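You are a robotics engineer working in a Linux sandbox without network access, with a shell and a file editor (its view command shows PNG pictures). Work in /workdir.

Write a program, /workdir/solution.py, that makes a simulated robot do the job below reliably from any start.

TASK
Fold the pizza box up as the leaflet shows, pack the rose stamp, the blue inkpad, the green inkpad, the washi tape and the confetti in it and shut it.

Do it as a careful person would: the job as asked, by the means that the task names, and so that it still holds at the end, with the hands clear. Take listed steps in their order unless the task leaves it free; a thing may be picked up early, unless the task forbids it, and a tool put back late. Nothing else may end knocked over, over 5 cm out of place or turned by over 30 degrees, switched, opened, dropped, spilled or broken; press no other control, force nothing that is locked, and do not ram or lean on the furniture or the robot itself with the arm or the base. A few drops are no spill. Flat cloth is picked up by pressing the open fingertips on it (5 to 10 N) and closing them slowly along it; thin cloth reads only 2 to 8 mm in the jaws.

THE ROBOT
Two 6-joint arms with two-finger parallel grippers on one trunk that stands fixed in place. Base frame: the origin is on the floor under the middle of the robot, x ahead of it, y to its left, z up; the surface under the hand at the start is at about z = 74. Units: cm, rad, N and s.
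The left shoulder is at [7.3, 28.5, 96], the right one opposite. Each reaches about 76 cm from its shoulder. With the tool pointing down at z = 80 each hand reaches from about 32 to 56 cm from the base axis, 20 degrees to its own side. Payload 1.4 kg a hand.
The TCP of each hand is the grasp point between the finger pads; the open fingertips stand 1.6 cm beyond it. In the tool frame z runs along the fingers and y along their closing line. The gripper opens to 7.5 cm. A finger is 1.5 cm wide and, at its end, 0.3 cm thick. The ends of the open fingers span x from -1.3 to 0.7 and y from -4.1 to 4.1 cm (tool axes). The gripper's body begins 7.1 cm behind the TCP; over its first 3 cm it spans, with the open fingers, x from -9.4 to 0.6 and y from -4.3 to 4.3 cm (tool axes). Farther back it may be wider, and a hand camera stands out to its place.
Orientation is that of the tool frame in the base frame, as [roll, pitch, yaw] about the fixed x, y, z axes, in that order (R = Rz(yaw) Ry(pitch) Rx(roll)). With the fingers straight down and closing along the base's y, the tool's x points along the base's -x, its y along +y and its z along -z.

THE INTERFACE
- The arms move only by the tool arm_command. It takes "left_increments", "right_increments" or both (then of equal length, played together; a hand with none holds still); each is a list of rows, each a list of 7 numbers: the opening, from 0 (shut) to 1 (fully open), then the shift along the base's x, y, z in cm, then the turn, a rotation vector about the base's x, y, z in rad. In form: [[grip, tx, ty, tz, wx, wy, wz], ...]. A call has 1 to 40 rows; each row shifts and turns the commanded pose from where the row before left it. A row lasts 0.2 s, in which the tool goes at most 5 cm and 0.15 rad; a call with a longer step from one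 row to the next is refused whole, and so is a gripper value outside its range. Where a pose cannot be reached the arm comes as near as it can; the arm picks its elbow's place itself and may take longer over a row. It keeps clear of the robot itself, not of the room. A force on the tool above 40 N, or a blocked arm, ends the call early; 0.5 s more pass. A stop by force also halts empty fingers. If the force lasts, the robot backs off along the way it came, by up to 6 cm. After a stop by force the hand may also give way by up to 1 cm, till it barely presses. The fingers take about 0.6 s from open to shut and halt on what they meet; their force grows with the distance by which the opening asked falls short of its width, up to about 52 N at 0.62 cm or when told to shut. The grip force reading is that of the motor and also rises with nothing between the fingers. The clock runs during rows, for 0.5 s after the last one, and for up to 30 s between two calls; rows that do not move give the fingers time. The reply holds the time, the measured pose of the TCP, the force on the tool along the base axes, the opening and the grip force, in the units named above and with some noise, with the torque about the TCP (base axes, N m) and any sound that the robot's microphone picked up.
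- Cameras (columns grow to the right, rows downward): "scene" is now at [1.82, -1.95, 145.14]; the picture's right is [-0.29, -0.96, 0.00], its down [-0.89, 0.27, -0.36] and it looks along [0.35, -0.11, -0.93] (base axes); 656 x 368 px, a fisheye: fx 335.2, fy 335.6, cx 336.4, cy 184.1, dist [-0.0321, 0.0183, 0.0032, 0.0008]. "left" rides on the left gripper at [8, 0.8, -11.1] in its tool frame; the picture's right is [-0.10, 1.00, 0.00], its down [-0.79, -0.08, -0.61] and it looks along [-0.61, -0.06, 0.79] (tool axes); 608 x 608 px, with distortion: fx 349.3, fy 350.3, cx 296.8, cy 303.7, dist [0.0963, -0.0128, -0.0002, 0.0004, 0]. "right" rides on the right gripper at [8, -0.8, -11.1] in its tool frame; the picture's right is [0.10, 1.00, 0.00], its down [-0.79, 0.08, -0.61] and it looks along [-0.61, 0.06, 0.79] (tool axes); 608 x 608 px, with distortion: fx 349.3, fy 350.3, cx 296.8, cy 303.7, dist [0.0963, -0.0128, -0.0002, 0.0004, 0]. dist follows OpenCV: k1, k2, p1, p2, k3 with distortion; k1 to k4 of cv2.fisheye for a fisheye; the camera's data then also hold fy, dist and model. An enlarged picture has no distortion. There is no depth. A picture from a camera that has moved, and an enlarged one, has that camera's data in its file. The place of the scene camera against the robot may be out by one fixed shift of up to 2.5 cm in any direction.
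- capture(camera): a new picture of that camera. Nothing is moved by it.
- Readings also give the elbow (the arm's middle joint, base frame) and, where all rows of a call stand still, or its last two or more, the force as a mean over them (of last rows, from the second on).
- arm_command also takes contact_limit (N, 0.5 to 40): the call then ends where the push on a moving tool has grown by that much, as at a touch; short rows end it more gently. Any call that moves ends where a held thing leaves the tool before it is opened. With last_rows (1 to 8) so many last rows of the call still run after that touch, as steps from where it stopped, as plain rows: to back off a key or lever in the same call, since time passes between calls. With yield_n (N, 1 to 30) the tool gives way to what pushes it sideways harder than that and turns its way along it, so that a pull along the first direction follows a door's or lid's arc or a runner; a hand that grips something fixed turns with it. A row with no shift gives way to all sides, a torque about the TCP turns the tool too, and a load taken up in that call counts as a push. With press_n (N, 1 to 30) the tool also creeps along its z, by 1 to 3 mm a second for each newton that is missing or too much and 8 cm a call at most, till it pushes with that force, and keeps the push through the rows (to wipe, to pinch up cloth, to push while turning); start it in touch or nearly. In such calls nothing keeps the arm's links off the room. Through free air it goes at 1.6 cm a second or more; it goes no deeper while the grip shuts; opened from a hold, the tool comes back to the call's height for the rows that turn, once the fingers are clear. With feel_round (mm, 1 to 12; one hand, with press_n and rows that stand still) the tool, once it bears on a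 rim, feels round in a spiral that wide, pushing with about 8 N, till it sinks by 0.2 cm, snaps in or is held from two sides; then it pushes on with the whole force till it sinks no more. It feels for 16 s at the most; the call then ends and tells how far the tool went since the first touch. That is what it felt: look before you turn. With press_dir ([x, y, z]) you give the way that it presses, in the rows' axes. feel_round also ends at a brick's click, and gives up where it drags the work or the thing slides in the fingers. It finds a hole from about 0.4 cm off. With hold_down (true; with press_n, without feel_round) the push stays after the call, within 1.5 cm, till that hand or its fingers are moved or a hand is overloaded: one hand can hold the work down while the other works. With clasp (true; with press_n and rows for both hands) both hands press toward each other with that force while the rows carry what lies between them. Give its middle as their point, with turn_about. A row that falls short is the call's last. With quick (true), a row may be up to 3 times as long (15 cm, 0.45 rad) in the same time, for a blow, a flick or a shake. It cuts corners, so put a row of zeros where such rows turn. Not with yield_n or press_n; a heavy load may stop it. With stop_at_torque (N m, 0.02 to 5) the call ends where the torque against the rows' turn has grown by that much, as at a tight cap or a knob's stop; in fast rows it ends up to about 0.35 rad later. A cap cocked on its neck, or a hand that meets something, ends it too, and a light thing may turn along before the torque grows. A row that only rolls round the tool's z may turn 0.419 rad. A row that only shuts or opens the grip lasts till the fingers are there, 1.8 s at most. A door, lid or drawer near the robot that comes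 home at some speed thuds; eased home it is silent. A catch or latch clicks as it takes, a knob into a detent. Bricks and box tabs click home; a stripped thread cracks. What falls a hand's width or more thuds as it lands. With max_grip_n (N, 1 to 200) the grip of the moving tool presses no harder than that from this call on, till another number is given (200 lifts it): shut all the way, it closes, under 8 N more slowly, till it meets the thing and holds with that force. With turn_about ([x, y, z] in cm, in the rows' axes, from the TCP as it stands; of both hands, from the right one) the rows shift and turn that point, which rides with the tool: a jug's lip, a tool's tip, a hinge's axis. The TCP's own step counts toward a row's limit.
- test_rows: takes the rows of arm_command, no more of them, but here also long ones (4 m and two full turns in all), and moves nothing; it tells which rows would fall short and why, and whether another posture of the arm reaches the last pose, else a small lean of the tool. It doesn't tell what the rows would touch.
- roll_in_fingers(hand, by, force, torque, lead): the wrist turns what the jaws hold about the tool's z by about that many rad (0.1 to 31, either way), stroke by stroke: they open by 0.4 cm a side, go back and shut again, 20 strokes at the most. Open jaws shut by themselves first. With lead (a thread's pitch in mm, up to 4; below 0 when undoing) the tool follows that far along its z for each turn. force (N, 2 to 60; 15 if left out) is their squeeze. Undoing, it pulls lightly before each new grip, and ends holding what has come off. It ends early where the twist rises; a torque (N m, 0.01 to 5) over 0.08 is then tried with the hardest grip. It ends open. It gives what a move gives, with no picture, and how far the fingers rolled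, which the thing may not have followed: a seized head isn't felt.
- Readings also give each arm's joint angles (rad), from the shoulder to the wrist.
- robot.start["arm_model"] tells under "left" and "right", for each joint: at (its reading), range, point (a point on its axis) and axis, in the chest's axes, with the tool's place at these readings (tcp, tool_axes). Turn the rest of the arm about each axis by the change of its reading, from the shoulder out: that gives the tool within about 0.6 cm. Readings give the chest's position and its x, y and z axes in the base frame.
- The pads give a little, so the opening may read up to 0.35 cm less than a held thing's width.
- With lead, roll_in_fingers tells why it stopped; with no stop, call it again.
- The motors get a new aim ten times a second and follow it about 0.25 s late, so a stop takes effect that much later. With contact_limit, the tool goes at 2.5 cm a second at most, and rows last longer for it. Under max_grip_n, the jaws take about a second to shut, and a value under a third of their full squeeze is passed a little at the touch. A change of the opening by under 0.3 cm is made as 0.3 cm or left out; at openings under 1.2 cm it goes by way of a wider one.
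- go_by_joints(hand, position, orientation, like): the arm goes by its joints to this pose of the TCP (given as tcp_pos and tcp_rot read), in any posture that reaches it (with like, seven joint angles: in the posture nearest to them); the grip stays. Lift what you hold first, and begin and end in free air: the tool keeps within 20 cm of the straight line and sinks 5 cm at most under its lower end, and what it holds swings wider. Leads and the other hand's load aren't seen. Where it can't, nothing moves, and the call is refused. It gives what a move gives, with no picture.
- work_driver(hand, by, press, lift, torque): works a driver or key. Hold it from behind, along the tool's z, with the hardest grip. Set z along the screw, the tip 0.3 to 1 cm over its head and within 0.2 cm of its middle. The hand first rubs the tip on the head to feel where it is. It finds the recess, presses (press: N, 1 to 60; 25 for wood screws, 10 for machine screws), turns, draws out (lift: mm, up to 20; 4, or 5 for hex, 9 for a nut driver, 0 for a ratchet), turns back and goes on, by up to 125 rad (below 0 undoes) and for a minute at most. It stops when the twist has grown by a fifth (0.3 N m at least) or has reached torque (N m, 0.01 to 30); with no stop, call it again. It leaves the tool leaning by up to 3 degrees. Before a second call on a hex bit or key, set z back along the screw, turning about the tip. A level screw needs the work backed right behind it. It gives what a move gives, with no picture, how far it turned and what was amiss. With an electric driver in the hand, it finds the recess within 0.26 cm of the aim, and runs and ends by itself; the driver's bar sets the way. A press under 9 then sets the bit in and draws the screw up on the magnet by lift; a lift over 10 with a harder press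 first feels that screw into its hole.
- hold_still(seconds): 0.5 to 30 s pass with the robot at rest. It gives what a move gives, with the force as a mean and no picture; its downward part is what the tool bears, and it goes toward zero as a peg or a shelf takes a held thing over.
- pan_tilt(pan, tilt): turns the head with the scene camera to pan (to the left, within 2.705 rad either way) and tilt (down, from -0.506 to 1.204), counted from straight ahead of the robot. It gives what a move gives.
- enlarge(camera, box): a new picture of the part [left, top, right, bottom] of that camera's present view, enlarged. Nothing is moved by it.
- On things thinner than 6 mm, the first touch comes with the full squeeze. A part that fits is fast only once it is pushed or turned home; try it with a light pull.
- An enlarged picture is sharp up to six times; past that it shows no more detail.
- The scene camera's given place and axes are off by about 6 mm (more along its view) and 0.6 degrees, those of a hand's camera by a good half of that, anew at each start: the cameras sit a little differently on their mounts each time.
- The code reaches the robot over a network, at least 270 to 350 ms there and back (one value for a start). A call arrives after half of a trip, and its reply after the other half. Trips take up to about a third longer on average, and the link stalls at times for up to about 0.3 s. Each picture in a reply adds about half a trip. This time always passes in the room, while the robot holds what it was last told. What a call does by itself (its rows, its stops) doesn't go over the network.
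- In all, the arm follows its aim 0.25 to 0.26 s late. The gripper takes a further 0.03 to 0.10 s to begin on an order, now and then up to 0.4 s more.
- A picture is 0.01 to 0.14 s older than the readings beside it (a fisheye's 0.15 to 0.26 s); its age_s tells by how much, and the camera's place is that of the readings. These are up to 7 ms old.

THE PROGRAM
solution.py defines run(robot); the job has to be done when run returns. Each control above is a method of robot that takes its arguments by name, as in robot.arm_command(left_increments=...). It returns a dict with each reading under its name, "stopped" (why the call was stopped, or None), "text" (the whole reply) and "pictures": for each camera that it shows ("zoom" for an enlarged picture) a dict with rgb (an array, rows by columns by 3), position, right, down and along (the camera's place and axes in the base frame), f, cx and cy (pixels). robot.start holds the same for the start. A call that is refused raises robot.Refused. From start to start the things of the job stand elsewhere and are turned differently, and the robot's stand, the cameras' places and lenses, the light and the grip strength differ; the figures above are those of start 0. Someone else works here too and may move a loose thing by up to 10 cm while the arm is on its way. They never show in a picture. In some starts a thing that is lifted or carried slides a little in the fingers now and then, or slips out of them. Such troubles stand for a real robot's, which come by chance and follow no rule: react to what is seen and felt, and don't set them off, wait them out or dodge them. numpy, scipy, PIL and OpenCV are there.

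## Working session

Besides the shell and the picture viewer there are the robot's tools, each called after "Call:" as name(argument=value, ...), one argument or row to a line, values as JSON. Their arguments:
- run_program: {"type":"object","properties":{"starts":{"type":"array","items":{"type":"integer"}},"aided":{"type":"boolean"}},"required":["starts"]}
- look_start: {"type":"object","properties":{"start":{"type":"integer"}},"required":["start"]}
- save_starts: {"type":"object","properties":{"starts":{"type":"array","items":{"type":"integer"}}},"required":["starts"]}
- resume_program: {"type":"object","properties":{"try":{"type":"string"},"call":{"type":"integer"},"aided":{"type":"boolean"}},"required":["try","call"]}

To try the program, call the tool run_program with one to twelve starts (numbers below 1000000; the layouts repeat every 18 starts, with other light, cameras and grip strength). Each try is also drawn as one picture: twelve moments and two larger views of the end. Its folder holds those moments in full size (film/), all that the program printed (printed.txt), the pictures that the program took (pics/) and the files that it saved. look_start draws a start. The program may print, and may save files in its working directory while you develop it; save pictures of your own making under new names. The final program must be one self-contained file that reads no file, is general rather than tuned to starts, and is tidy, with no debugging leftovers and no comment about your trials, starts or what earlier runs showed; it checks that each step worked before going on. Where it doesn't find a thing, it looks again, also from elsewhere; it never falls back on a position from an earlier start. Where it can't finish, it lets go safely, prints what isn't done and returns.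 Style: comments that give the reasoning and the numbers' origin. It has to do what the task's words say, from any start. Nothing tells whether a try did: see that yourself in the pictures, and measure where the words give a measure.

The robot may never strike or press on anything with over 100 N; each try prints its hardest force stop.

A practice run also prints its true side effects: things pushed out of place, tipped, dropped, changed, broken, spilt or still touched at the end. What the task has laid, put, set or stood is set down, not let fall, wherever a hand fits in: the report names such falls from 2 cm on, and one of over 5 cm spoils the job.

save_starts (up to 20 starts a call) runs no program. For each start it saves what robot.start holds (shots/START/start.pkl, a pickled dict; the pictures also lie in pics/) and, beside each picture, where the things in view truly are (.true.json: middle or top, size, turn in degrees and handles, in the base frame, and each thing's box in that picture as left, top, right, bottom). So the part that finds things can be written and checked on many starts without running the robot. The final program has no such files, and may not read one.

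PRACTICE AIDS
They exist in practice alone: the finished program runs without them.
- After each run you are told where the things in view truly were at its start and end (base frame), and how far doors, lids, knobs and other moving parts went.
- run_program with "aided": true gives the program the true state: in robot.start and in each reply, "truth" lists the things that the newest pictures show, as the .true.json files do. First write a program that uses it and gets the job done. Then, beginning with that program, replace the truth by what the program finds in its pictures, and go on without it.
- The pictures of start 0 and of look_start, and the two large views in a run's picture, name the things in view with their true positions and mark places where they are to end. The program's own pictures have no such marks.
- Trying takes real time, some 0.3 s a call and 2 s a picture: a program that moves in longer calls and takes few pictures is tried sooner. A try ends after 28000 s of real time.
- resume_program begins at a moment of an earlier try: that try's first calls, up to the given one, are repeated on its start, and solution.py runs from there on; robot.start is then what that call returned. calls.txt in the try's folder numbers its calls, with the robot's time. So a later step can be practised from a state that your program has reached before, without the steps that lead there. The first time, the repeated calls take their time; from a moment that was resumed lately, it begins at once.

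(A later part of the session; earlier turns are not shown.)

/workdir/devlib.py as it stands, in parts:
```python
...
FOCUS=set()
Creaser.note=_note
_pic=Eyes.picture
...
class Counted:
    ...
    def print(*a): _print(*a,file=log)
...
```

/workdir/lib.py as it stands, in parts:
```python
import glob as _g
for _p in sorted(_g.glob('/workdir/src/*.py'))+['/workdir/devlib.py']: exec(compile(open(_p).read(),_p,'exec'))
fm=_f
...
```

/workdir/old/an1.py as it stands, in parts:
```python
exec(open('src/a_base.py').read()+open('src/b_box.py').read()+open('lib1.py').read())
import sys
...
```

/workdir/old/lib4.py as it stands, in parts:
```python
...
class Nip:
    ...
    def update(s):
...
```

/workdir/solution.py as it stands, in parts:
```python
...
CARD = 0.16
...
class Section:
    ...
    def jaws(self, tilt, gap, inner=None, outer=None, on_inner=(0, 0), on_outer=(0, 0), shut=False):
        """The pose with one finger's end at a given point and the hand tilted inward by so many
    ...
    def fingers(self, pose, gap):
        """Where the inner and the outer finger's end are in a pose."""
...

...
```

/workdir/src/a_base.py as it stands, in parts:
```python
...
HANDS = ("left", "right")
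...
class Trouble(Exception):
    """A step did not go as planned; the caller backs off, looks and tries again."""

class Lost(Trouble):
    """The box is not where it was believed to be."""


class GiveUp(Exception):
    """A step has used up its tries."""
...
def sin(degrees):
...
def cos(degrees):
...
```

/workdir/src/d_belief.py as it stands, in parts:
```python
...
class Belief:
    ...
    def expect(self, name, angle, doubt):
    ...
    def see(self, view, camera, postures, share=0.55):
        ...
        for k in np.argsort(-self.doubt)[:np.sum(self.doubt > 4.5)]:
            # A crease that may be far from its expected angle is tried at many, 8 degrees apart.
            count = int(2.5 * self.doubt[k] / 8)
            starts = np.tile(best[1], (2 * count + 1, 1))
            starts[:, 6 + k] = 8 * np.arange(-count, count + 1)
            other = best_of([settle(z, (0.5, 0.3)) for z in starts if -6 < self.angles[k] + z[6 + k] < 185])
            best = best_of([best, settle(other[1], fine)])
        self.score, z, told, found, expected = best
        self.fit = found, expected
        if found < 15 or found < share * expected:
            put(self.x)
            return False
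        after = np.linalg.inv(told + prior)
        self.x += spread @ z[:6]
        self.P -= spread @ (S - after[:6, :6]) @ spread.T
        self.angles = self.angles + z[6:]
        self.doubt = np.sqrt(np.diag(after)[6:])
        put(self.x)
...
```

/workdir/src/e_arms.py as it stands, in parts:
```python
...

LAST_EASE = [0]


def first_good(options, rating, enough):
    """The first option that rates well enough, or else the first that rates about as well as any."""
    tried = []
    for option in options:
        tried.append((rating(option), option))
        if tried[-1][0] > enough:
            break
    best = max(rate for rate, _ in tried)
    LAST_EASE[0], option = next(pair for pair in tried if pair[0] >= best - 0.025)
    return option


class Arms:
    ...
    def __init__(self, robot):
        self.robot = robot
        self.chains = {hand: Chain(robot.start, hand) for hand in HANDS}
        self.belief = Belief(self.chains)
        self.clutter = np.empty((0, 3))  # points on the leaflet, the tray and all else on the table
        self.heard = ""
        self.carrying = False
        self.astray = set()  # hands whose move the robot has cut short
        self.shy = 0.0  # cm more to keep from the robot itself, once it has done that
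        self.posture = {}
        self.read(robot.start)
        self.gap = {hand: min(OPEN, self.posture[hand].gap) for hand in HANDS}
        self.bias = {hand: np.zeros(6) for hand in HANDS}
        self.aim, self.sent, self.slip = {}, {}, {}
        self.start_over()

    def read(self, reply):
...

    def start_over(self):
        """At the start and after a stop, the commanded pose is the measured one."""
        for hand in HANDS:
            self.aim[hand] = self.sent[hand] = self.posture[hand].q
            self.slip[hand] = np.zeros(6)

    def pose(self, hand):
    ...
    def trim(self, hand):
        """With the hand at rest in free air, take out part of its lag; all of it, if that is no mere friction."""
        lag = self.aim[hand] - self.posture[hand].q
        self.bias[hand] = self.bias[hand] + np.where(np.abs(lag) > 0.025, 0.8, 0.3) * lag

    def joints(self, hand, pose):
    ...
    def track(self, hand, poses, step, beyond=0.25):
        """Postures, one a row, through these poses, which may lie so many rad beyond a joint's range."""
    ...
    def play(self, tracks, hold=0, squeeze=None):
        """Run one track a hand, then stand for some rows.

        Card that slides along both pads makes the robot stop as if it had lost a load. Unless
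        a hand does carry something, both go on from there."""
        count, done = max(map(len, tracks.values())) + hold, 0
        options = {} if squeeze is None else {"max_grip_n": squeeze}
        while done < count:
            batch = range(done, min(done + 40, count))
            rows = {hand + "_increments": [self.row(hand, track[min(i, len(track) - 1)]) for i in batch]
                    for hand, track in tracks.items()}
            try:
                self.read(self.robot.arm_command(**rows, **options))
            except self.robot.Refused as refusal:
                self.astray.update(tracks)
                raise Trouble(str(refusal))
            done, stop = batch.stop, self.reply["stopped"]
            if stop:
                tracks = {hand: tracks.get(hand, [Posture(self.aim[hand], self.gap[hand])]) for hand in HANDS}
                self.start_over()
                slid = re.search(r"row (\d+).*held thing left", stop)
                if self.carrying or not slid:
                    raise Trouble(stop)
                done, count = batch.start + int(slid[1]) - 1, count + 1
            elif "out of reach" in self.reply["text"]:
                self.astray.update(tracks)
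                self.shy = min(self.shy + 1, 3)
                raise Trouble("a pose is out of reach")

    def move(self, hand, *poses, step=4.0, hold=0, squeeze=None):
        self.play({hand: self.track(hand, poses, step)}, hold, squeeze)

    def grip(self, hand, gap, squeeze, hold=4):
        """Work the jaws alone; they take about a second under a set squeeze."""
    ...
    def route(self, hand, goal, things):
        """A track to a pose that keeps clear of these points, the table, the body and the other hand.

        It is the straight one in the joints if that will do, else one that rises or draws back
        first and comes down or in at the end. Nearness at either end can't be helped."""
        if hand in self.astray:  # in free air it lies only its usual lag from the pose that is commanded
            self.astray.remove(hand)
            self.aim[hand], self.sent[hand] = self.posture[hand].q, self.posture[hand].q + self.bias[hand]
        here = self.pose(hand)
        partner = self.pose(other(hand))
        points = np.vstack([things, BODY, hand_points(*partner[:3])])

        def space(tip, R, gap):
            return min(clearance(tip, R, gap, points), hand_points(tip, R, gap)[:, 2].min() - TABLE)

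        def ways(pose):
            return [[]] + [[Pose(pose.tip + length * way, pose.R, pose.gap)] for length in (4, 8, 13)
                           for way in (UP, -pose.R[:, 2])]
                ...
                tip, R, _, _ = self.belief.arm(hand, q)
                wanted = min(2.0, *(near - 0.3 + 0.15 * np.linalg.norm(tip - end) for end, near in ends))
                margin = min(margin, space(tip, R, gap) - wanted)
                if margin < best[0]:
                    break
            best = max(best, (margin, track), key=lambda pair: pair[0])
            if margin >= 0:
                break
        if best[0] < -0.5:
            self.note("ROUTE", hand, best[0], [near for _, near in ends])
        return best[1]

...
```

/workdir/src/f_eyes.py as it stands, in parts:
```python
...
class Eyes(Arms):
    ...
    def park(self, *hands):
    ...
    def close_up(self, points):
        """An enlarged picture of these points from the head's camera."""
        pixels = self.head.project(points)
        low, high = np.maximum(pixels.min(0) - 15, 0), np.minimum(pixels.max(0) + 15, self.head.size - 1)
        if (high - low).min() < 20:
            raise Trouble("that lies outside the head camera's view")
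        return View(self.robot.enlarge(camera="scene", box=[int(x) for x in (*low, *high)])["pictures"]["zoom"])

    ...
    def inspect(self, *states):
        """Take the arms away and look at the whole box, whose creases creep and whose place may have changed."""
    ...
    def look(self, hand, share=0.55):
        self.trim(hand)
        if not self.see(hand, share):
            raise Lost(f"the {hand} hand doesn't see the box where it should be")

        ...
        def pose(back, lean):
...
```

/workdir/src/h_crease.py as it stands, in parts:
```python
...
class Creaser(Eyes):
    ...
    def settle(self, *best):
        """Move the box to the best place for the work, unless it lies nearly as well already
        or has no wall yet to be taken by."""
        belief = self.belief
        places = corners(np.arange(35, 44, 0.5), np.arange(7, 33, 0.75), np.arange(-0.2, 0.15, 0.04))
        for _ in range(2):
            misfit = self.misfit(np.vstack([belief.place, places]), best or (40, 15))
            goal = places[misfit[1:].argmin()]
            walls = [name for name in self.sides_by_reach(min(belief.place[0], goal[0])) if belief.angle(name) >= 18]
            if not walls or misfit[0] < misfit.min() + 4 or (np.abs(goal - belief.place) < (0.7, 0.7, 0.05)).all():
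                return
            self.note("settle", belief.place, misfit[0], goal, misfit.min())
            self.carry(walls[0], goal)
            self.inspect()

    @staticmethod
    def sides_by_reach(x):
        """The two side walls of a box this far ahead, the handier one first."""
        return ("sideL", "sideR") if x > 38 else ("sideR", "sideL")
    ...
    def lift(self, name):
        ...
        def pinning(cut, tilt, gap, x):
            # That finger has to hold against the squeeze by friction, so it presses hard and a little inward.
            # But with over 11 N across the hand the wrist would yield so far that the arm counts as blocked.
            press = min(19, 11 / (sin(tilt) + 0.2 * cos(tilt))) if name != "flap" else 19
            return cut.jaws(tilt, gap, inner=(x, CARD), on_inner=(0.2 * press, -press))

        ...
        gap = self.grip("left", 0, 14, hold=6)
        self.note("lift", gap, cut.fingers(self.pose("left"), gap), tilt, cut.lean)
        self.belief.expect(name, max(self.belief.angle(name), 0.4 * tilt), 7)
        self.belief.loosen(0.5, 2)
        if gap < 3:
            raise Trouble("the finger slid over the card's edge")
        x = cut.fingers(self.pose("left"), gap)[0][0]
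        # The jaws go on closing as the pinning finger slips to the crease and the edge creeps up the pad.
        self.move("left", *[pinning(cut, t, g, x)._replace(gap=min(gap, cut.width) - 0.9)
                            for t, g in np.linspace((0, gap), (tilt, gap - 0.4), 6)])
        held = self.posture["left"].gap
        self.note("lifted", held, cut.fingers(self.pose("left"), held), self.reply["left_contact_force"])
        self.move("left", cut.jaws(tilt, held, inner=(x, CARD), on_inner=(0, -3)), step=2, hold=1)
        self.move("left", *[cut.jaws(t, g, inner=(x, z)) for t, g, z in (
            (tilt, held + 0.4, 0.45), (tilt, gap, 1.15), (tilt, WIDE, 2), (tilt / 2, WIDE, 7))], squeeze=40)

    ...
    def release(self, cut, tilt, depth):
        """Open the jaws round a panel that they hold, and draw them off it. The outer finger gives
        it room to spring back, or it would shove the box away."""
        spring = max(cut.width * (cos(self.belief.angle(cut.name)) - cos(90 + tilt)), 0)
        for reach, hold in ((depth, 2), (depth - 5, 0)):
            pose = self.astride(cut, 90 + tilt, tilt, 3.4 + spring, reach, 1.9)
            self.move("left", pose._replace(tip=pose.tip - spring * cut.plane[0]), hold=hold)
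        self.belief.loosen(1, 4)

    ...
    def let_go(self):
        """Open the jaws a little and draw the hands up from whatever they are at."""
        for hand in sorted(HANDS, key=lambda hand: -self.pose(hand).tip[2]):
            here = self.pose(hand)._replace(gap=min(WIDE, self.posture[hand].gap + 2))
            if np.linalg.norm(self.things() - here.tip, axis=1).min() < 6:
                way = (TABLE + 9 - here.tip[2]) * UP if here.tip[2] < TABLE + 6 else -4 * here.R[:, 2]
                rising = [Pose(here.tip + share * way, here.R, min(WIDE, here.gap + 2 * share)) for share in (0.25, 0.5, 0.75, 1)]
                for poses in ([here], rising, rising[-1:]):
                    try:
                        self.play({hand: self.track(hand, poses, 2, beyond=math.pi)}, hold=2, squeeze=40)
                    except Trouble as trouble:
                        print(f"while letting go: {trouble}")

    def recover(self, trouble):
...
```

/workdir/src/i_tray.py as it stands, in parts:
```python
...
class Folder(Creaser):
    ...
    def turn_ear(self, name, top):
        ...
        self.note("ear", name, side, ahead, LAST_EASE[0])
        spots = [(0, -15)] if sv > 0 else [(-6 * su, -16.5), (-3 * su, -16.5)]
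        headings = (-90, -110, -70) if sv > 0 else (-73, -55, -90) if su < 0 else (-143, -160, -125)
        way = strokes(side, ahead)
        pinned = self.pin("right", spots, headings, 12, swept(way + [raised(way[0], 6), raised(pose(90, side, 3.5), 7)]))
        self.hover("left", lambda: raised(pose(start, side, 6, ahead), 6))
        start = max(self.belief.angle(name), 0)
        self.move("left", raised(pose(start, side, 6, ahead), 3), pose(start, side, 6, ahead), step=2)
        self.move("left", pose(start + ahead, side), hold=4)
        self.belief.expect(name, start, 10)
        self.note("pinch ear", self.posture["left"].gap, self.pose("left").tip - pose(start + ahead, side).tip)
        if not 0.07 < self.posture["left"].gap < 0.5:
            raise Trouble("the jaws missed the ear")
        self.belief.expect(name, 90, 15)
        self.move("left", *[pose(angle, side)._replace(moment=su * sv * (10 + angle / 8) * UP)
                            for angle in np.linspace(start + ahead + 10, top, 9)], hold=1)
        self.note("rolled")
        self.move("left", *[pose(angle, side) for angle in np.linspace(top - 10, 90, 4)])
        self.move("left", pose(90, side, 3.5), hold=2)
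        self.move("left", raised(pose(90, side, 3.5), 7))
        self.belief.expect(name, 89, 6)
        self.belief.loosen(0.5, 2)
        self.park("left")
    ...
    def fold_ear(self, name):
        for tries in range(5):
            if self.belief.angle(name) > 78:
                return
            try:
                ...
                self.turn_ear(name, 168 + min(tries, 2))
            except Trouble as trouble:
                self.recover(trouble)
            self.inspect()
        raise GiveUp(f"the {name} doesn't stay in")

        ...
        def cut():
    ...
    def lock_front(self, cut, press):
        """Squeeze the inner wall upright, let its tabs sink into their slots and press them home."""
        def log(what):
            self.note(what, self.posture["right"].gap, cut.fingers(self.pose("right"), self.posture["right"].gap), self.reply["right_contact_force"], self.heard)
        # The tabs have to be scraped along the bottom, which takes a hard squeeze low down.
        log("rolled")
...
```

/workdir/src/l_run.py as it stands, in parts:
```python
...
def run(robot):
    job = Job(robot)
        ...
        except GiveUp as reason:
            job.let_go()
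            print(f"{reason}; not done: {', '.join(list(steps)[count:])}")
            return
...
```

```bash
cd /workdir; grep -n -A40 "ear earFR" runs/089_start18/log.txt | cut -c1-170 | head -42; grep -h -A4 "ear earFR" runs/089_start*/log.txt | grep -E "ear earFR|pinch ear" | cut -c1-150
```

```text
90:575/246 ear earFR 1 12 0.21 | earFL=167 earBL=88 earFR=0 earBR=89 [39.4 17.1 0] z74.1
91-575/246 pin [[-6 -16.5] -125 33 45] 0.07 | earFL=167 earBL=88 earFR=0 earBR=89 [39.4 17.1 0] z74.1
92-587/250 touch [-0.16 0.11 0.08] | earFL=88 earBL=88 earFR=0 earBR=89 [39.4 17.1 0] z74.1
93-596/255 pinch ear 2.39 [-0.38 -0.14 -0.27] | earFL=88 earBL=88 earFR=10 earBR=88 [39.4 17.2 1] z74.1
94-trying again: the jaws missed the ear
95:614/263 ear earFR 1 12 0.22 | earFL=88 earBL=88 earFR=10 earBR=88 [39.3 17.2 0] z74.1
96-614/263 pin [[-6 -16.5] -143 25 90] 0.09 | earFL=88 earBL=88 earFR=10 earBR=88 [39.3 17.2 0] z74.1
97-627/267 touch [-0.2 0.03 -0.1] | earFL=88 earBL=88 earFR=1 earBR=88 [39.3 17.2 0] z74.1
98-636/272 pinch ear 1.24 [-0.02 -0.18 -0.12] | earFL=88 earBL=88 earFR=11 earBR=88 [39.3 17.2 0] z74.1
99-trying again: the jaws missed the ear
100:655/280 ear earFR 1 12 0.22 | earFL=88 earBL=88 earFR=11 earBR=88 [39.2 17.2 0] z74.1
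101-655/280 pin [[-6 -16.5] -143 25 90] 0.08 | earFL=88 earBL=88 earFR=11 earBR=88 [39.2 17.2 0] z74.1
102-668/284 touch [-0.06 -0.06 -0.1] | earFL=88 earBL=88 earFR=1 earBR=88 [39.2 17.2 0] z74.1
103-677/289 pinch ear 0.53 [0.33 -0.43 0.37] | earFL=88 earBL=88 earFR=12 earBR=88 [39.2 17.2 0] z74.1
104-trying again: the jaws missed the ear
105:695/297 ear earFR 1 12 0.24 | earFL=88 earBL=88 earFR=12 earBR=88 [39.1 17.1 0] z74.1
106-695/297 pin [[-6 -16.5] -125 33 45] 0.09 | earFL=88 earBL=88 earFR=12 earBR=88 [39.1 17.1 0] z74.1
107-707/301 touch [-0.03 0.07 0.11] | earFL=88 earBL=88 earFR=1 earBR=88 [39.1 17.2 0] z74.1
108-717/306 pinch ear 0.19 [0.36 -0.09 0.18] | earFL=88 earBL=88 earFR=12 earBR=88 [39.1 17.2 0] z74.1
109-724/307 rolled | earFL=88 earBL=88 earFR=167 earBR=88 [39.5 17 -1] z74.3
110-741/314 ===== fold_front | front=-5 top=1 inner=2 [39.5 17 -1] z74.2
111-741/314 front is [-0.1 0.01 0.01]  | front=-5 top=1 inner=2 [39.5 17 -1] z74.2
112-741/314 front [1 0] 0.63 | front=-5 top=1 inner=2 [39.5 17 -1] z74.2
113-741/314 pin [[-2.5 0.8] 90 33 0] 0.13 | front=-5 top=1 inner=2 [39.5 17 -1] z74.2
114-752/318 touch [-0.12 0.22 0.05] | front=0 top=0 inner=2 [39.5 17 -1] z74.1
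115-763/323 touch [-0.09 -0.07 -0.05] | front=0 top=0 inner=0 [39.5 17 -1] z74.1
116-768/325 edge 0.37 | front=0 top=0 inner=0 [39.5 17 -1] z74.1
117-776/328 edge 0.06 | front=0 top=1 inner=1 [39.5 17.1 -1] z74.1
118-780/329 front up | front=88 top=7 inner=6 [39.5 17.1 -1] z74.1
119-793/334 front is [40.4 5.03 -0]  | front=88 top=7 inner=6 [39.5 17.1 -1] z74.1
120-793/334 front [1 20] 0.33 | front=88 top=7 inner=6 [39.5 17.1 -1] z74.1
121-793/334 style sideL [1 33 3.2 -12] 0.14 | front=88 top=7 inner=6 [39.5 17.1 -1] z74.1
122-805/338 pinch 0.15 -12 [] 33 | front=41 top=2 inner=6 [39.9 17.2 0] z74.1
123-820/344 rolled 2.98 [[1.86 2.77] [-1.12 2.86]] [1.3 3 3.5]  | front=89 top=98 inner=52 [39.9 17.1 -1] z74.1
124-822/345 low 2.7 [[1.74 0.7] [-0.96 0.77]] [-0.1 0.9 2.4]  | front=89 top=97 inner=64 [39.9 17.1 -1] z74.1
125-824/346 shut 0.74 [[0.66 1.32] [-0.08 1.34]] [1.6 0.9 -1.6]  | front=90 top=70 inner=111 [40 17.2 0] z74.4
126-827/348 leaning 1.46 [[-0.07 0.65] [-1.53 0.75]] [0.7 4.4 4.8]  | front=90 top=76 inner=104 [39.8 17 -1] z74.1
127-830/349 stroked 1.46 [[-0.02 0.65] [-1.46 0.87]] [-0.9 2.2 7]  | front=90 top=76 inner=104 [39.8 17 -1] z74.1
128-834/350 off 2.14 [[0.89 5.48] [-0.75 4.1]] [3.4 2.8 -1.6]  | front=90 top=78 inner=102 [39.9 17 -1] z74.1
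129-836/351 press 4 2.17 [[0.61 4.64] [-1.07 3.27]] [0.2 0.6 3.8]  | front=90 top=81 inner=98 [39.9 17 -1] z74.1
130-839/352 press 7 2.2 [[0.61 4.42] [-1.1 3.03]] [-0.5 1.2 7.3] heard: click, click | front=90 top=84 inner=96 [39.9 17 -1] z74.1
131-851/358 ===== fold_back | back=0 flap=0 wingL=1 lid=-0 wingR=0 [39.9 17 -1] z74.1
587/245 ear earFR 1 12 0.26 | earFL=168 earBL=89 earFR=-0 earBR=87 [40.8 15.1 -2] z74.1
609/254 pinch ear 0.46 [0.31 -0.13 -0.08] | earFL=89 earBL=89 earFR=10 earBR=87 [40.9 15.3 -2] z74.1
704/304 ear earFR 1 12 0.18 | earFL=168 earFR=0 earBL=89 earBR=88 [38.6 16 5] z74.1
726/313 pinch ear 0.2 [0.1 0.27 -0.19] | earFL=89 earFR=12 earBL=89 earBR=88 [38.6 16 5] z74.1
505/212 ear earFR 1 12 0.24 | earFL=168 earBL=89 earFR=0 earBR=89 [39.3 15.9 -2] z74.2
528/221 pinch ear 0.42 [0.21 0.01 0.1] | earFL=89 earBL=89 earFR=10 earBR=89 [39.3 15.9 -2] z74.1
539/234 ear earFR 1 12 0.27 | earFL=168 earFR=0 earBL=89 earBR=87 [39.8 19.7 0] z74.2
562/243 pinch ear 0.16 [0.18 -0.08 0.06] | earFL=89 earFR=11 earBL=89 earBR=87 [39.8 19.7 0] z74.2
575/246 ear earFR 1 12 0.21 | earFL=167 earBL=88 earFR=0 earBR=89 [39.4 17.1 0] z74.1
596/255 pinch ear 2.39 [-0.38 -0.14 -0.27] | earFL=88 earBL=88 earFR=10 earBR=88 [39.4 17.2 1] z74.1
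614/263 ear earFR 1 12 0.22 | earFL=88 earBL=88 earFR=10 earBR=88 [39.3 17.2 0] z74.1
636/272 pinch ear 1.24 [-0.02 -0.18 -0.12] | earFL=88 earBL=88 earFR=11 earBR=88 [39.3 17.2 0] z74.1
655/280 ear earFR 1 12 0.22 | earFL=88 earBL=88 earFR=11 earBR=88 [39.2 17.2 0] z74.1
677/289 pinch ear 0.53 [0.33 -0.43 0.37] | earFL=88 earBL=88 earFR=12 earBR=88 [39.2 17.2 0] z74.1
695/297 ear earFR 1 12 0.24 | earFL=88 earBL=88 earFR=12 earBR=88 [39.1 17.1 0] z74.1
717/306 pinch ear 0.19 [0.36 -0.09 0.18] | earFL=88 earBL=88 earFR=12 earBR=88 [39.1 17.2 0] z74.1
544/226 ear earFR 1 12 0.25 | earFL=168 earBL=89 earBR=87 earFR=0 [38.2 16.4 -2] z74.1
567/235 pinch ear 0.45 [0.3 0.09 -0.07] | earFL=89 earBL=89 earBR=87 earFR=11 [38.2 16.4 -2] z74.1
502/216 ear earFR 1 0 0.15 | earFL=167 earFR=0 earBL=89 earBR=88 [40.5 17.5 -3] z74.1
526/225 pinch ear 0.17 [-0.11 0.08 -0.27] | earFL=88 earFR=-0 earBL=89 earBR=88 [40.5 17.5 -3] z74.1
514/223 ear earFR 1 0 0.3 | earFL=89 earBL=88 earBR=87 earFR=0 [39.6 27.8 -1] z74.1
537/232 pinch ear 0.14 [-0.06 -0.02 -0.18] | earFL=88 earBL=88 earBR=87 earFR=0 [39.6 27.8 -1] z74.1
602/266 ear earFR 1 12 0.25 | earFL=167 earBL=89 earBR=87 earFR=0 [38.6 15.2 -4] z74.1
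625/277 pinch ear 0.21 [0.4 0.36 0.3] | earFL=88 earBL=89 earBR=87 earFR=10 [38.6 15.3 -4] z74.1
528/227 ear earFR 1 0 0.14 | earBR=87 earFR=-0 earBL=89 earFL=167 [38.5 21.1 -2] z74.2
552/236 pinch ear 0.17 [-0.24 0.13 -0.35] | earBR=87 earFR=0 earBL=89 earFL=89 [38.5 21.1 -2] z74.2
746/316 ear earFR 1 0 0.19 | earFL=88 earBL=88 earFR=0 earBR=88 [41.5 22.8 -3] z74.1
770/325 pinch ear 0.17 [0.02 0.16 -0.55] | earFL=88 earBL=88 earFR=1 earBR=88 [41.5 23 -3] z74.2
```

```bash
cd /workdir; cp -r src w/src_095; python - <<'E'
def sub(p,*pairs):
    s=open(p).read()
    for a,b in pairs:
        assert s.count(a)==1,(p,a,s.count(a))
        s=s.replace(a,b)
    open(p,'w').write(s)
sub('src/e_arms.py',
("""        self.astray = set()  # hands whose move the robot has cut short
        self.shy = 0.0  # cm more to keep from the robot itself, once it has done that
""","""        self.astray = set()  # hands whose commanded pose the robot has set anew
        self.shy = 0.0  # cm more to keep from the robot itself, once it has cut a move short
"""),
("""        self.aim, self.sent, self.slip = {}, {}, {}
        self.start_over()
""","""        self.aim, self.sent, self.slip = {}, {}, {}
        self.start_over(HANDS)
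"""),
('''    def start_over(self):
        """At the start and after a stop, the commanded pose is the measured one."""
        for hand in HANDS:
            self.aim[hand] = self.sent[hand] = self.posture[hand].q
            self.slip[hand] = np.zeros(6)
''','''    def start_over(self, hands):
        """At the start and where a move is cut short, the commanded pose is about the measured one."""
        self.astray.update(hands)
        for hand in hands:
            self.aim[hand] = self.sent[hand] = self.posture[hand].q
            self.slip[hand] = np.zeros(6)

    def catch_up(self, hand):
        """Rows count from the commanded pose, which can't be read; after a stop under load it may be
        centimetres from the one reckoned here. But in free air the hand trails it by its usual lag only."""
        q = self.posture[hand].q
        if hand in self.astray or np.abs(self.sent[hand] - q).max() > 0.03:
            self.astray.discard(hand)
            self.aim[hand], self.sent[hand] = q, q + self.slip[hand] * self.FRICTION + self.bias[hand]
'''),
('''        """With the hand at rest in free air, take out part of its lag; all of it, if that is no mere friction."""
        lag = self.aim[hand] - self.posture[hand].q
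        self.bias[hand] = self.bias[hand] + np.where(np.abs(lag) > 0.025, 0.8, 0.3) * lag
''','''        """With the hand at rest in free air, take out part of its lag; the rest is friction, which comes and goes."""
        self.note("lag", hand, 1000 * (self.sent[hand] - self.posture[hand].q), 1000 * self.bias[hand], hand in self.astray)
        self.catch_up(hand)
        self.bias[hand] = self.bias[hand] + 0.3 * (self.aim[hand] - self.posture[hand].q)
'''),
("""                self.astray.update(tracks)
                raise Trouble(str(refusal))
""","""                self.start_over(tracks)
                raise Trouble(str(refusal))
"""),
("""                self.start_over()
                slid""","""                self.start_over(HANDS)
                slid"""),
("""                self.astray.update(tracks)
                self.shy""","""                self.start_over(tracks)
                self.shy"""),
("""        if hand in self.astray:  # in free air it lies only its usual lag from the pose that is commanded
            self.astray.remove(hand)
            self.aim[hand], self.sent[hand] = self.posture[hand].q, self.posture[hand].q + self.bias[hand]
        here = self.pose(hand)
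""","""        self.catch_up(hand)
        here = self.pose(hand)
"""),
("""LAST_EASE = [0]


""",""),
("""    LAST_EASE[0], option = next(pair for pair in tried if pair[0] >= best - 0.025)
    return option
""","""    LAST_EASE[0] = best  # DEV
    return next(option for rate, option in tried if rate >= best - 0.025)
"""),
("""        if best[0] < -0.5:
            self.note("ROUTE", hand, best[0], [near for _, near in ends])
""","""        if best[0] < -0.5: self.note("ROUTE", hand, best[0], [near for _, near in ends])  # DEV
"""),
("""    def move(self, hand, *poses, step=4.0, hold=0, squeeze=None):
        self.play({hand: self.track(hand, poses, step)}, hold, squeeze)
""","""    def move(self, hand, *poses, step=4.0, hold=0, squeeze=None, beyond=0.25):
        self.play({hand: self.track(hand, poses, step, beyond)}, hold, squeeze)
"""))
sub('src/d_belief.py',("        self.fit = found, expected\n","        self.fit = found, expected  # DEV\n"))
sub('src/a_base.py',('''class Lost(Trouble):
    """The box is not where it was believed to be."""


''',''))
sub('src/f_eyes.py',('raise Lost(','raise Trouble('))
sub('src/h_crease.py',
("""        self.move("left", *[pinning(cut, t, g, x)._replace(gap=min(gap, cut.width) - 0.9)
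                            for t, g in np.linspace((0, gap), (tilt, gap - 0.4), 6)])
        held = self.posture["left"].gap
        self.note("lifted", held, cut.fingers(self.pose("left"), held), self.reply["left_contact_force"])
        self.move("left", cut.jaws(tilt, held, inner=(x, CARD), on_inner=(0, -3)), step=2, hold=1)
""","""        way = [pinning(cut, t, g, x) for t, g in np.linspace((0, gap), (tilt, gap - 0.4), 6)]
        way += [way[-1], cut.jaws(tilt, gap - 0.4, inner=(x, CARD), on_inner=(0, -3))]
        self.move("left", *[pose._replace(gap=min(gap, cut.width) - 0.9) for pose in way], hold=1)
        held = self.posture["left"].gap
        self.note("lifted", held, cut.fingers(self.pose("left"), held), self.reply["left_contact_force"])
"""),
("""            press = min(19, 11 / (sin(tilt) + 0.2 * cos(tilt))) if name != "flap" else 19
""","""            press = min(18, (10 if name.endswith("R") else 13) / (sin(tilt) + 0.2 * cos(tilt)))
"""),
("""            self.move("left", pose._replace(tip=pose.tip - spring * cut.plane[0]), hold=hold)
""","""            self.move("left", pose._replace(tip=pose.tip - spring * cut.plane[0]), hold=hold, beyond=0.6)
"""),
("""self.play({hand: self.track(hand, poses, 2, beyond=math.pi)}, hold=2, squeeze=40)""","""self.move(hand, *poses, step=2, hold=2, squeeze=40, beyond=math.pi)"""),
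("""        self.inspect()

    def note(self, *what):
        pass
""","""        self.inspect()
"""))
s=open('src/i_tray.py').read()
import re
s=s.replace('''        def log(what):
            self.note(what, self.posture["right"].gap, cut.fingers(self.pose("right"), self.posture["right"].gap), self.reply["right_contact_force"], self.heard)
''','''        log = lambda what: self.note(what, self.posture["right"].gap, cut.fingers(self.pose("right"), self.posture["right"].gap), self.reply["right_contact_force"], self.heard)  # DEV
''')
s=re.sub(r'(\n +log\(.*\))\n',r'\1  # DEV\n',s)
open('src/i_tray.py','w').write(s)
sub('src/i_tray.py',
("""        self.move("left", pose(start + ahead, side), hold=4)
        self.belief.expect(name, start, 10)
        self.note("pinch ear", self.posture["left"].gap, self.pose("left").tip - pose(start + ahead, side).tip)
        if not 0.07 < self.posture["left"].gap < 0.5:
""","""        self.move("left", pose(start + ahead, side), hold=2)
        self.belief.expect(name, start, 10)
        self.note("pinch ear", self.posture["left"].gap, self.pose("left").tip - pose(start + ahead, side).tip)
        if not 0.07 < self.grip("left", 0, 40) < 0.7:
"""),
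("""        self.belief.expect(name, 90, 15)
""","""        self.note("pinched ear", self.posture["left"].gap)
        self.belief.expect(name, 90, 15)
"""))
s=open('devlib.py').read()
s=s.replace("Creaser.note=_note","Arms.note=_note; LAST_EASE=[0]")
open('devlib.py','w').write(s)
E
cat > mk.sh <<'E'
#!/bin/bash
# mk.sh [dev files...]; without any, the plain program
if [ -n "$1" ]; then cat src/*.py devlib.py "$@" > solution.py
else cat src/*.py | grep -v '^ *self\.note(\|# DEV$' > solution.py; fi
python -c "import ast;ast.parse(open('solution.py').read())"
E
./mk.sh; grep -n "note\|LAST_EASE\|DEV\| log(" solution.py; python -m pyflakes solution.py 2>&1 | head; grep -n "^$" -c solution.py; grep -n -B3 -A1 "^# ------" solution.py | head -80
```

```text
2006:# of log(red / green) and log(blue / green), with the table's colour taken as grey.
python3.13: No module named pyflakes
389
25-    """A step has used up its tries."""
26-
27-
28:# ---------------------------------------------------------------- geometry
29-
--
178-        return np.array([a[i] @ cross(self.MASS[i:] @ (middles[i:] - p[i]), -0.0981 * UP) for i in range(6)])
179-
180-
181:# ---------------------------------------------------------------- the blank
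182-
--
300-        return behind
301-
302-
303:# ---------------------------------------------------------------- pictures
304-
--
570-        return ndimage.map_coordinates(field, np.moveaxis(cells(points), -1, 0)[::-1], order=1, mode="nearest")
571-
572-
573:# ---------------------------------------------------------------- what is where
574-
--
792-        return True
793-
794-
795:# ---------------------------------------------------------------- moving the arms
796-
--
1047-        return Pose(np.array([24.0, 50.0 * s, 98.0]), axes((0.15, 0.15 * s, -1), (-0.7, -0.7 * s, 0)), OPEN)
1048-
1049-
1050:# ---------------------------------------------------------------- looking
1051-
--
1179-                raise Trouble(f"the {hand} hand doesn't see the blank")
1180-
1181-
1182:# ---------------------------------------------------------------- poses at a crease
1183-
--
1251-        return middle + half, middle - half
1252-
1253-
1254:# ---------------------------------------------------------------- breaking creases
1255-
--
1525-        self.inspect()
1526-
1527-
1528:# ---------------------------------------------------------------- ears and front wall
1529-
--
1776-                belief.expect("inner", 104, 2)
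1777-        raise GiveUp("the front wall doesn't lock")
1778-
1779:# ---------------------------------------------------------------- the lid
1780-
--
1999-        return self.belief.angle("back") + self.belief.angle("lid") > 174 and not self.flap_sticks_out()
2000-
2001-
2002:# ---------------------------------------------------------------- the goods
2003-
--
2263-                self.recover(trouble)
2264-
2265-
2266:# ---------------------------------------------------------------- the job
2267-
```

```bash
cd /workdir; python - <<'E'
def sub(p,*pairs):
    s=open(p).read()
    for a,b in pairs:
        assert s.count(a)==1,(p,a,s.count(a))
        s=s.replace(a,b)
    open(p,'w').write(s)
sub('src/l_run.py',
("""            except Trouble as trouble:
                self.recover(trouble)
        raise GiveUp("the trouble keeps coming back")
""","""            except (Trouble, self.robot.Refused) as trouble:
                self.recover(trouble)
        raise GiveUp("the trouble keeps coming back")

    def retire(self):
        self.let_go()
        try:
            self.park(*HANDS)
        except Trouble as trouble:
            print(f"while taking the hands away: {trouble}")
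"""),
("            job.let_go()\n","            job.retire()\n"))
s=open('src/i_tray.py').read().rstrip('\n')+'\n\n\n'; open('src/i_tray.py','w').write(s)
E
./mk.sh x5.py
```

```text
(no output)
```

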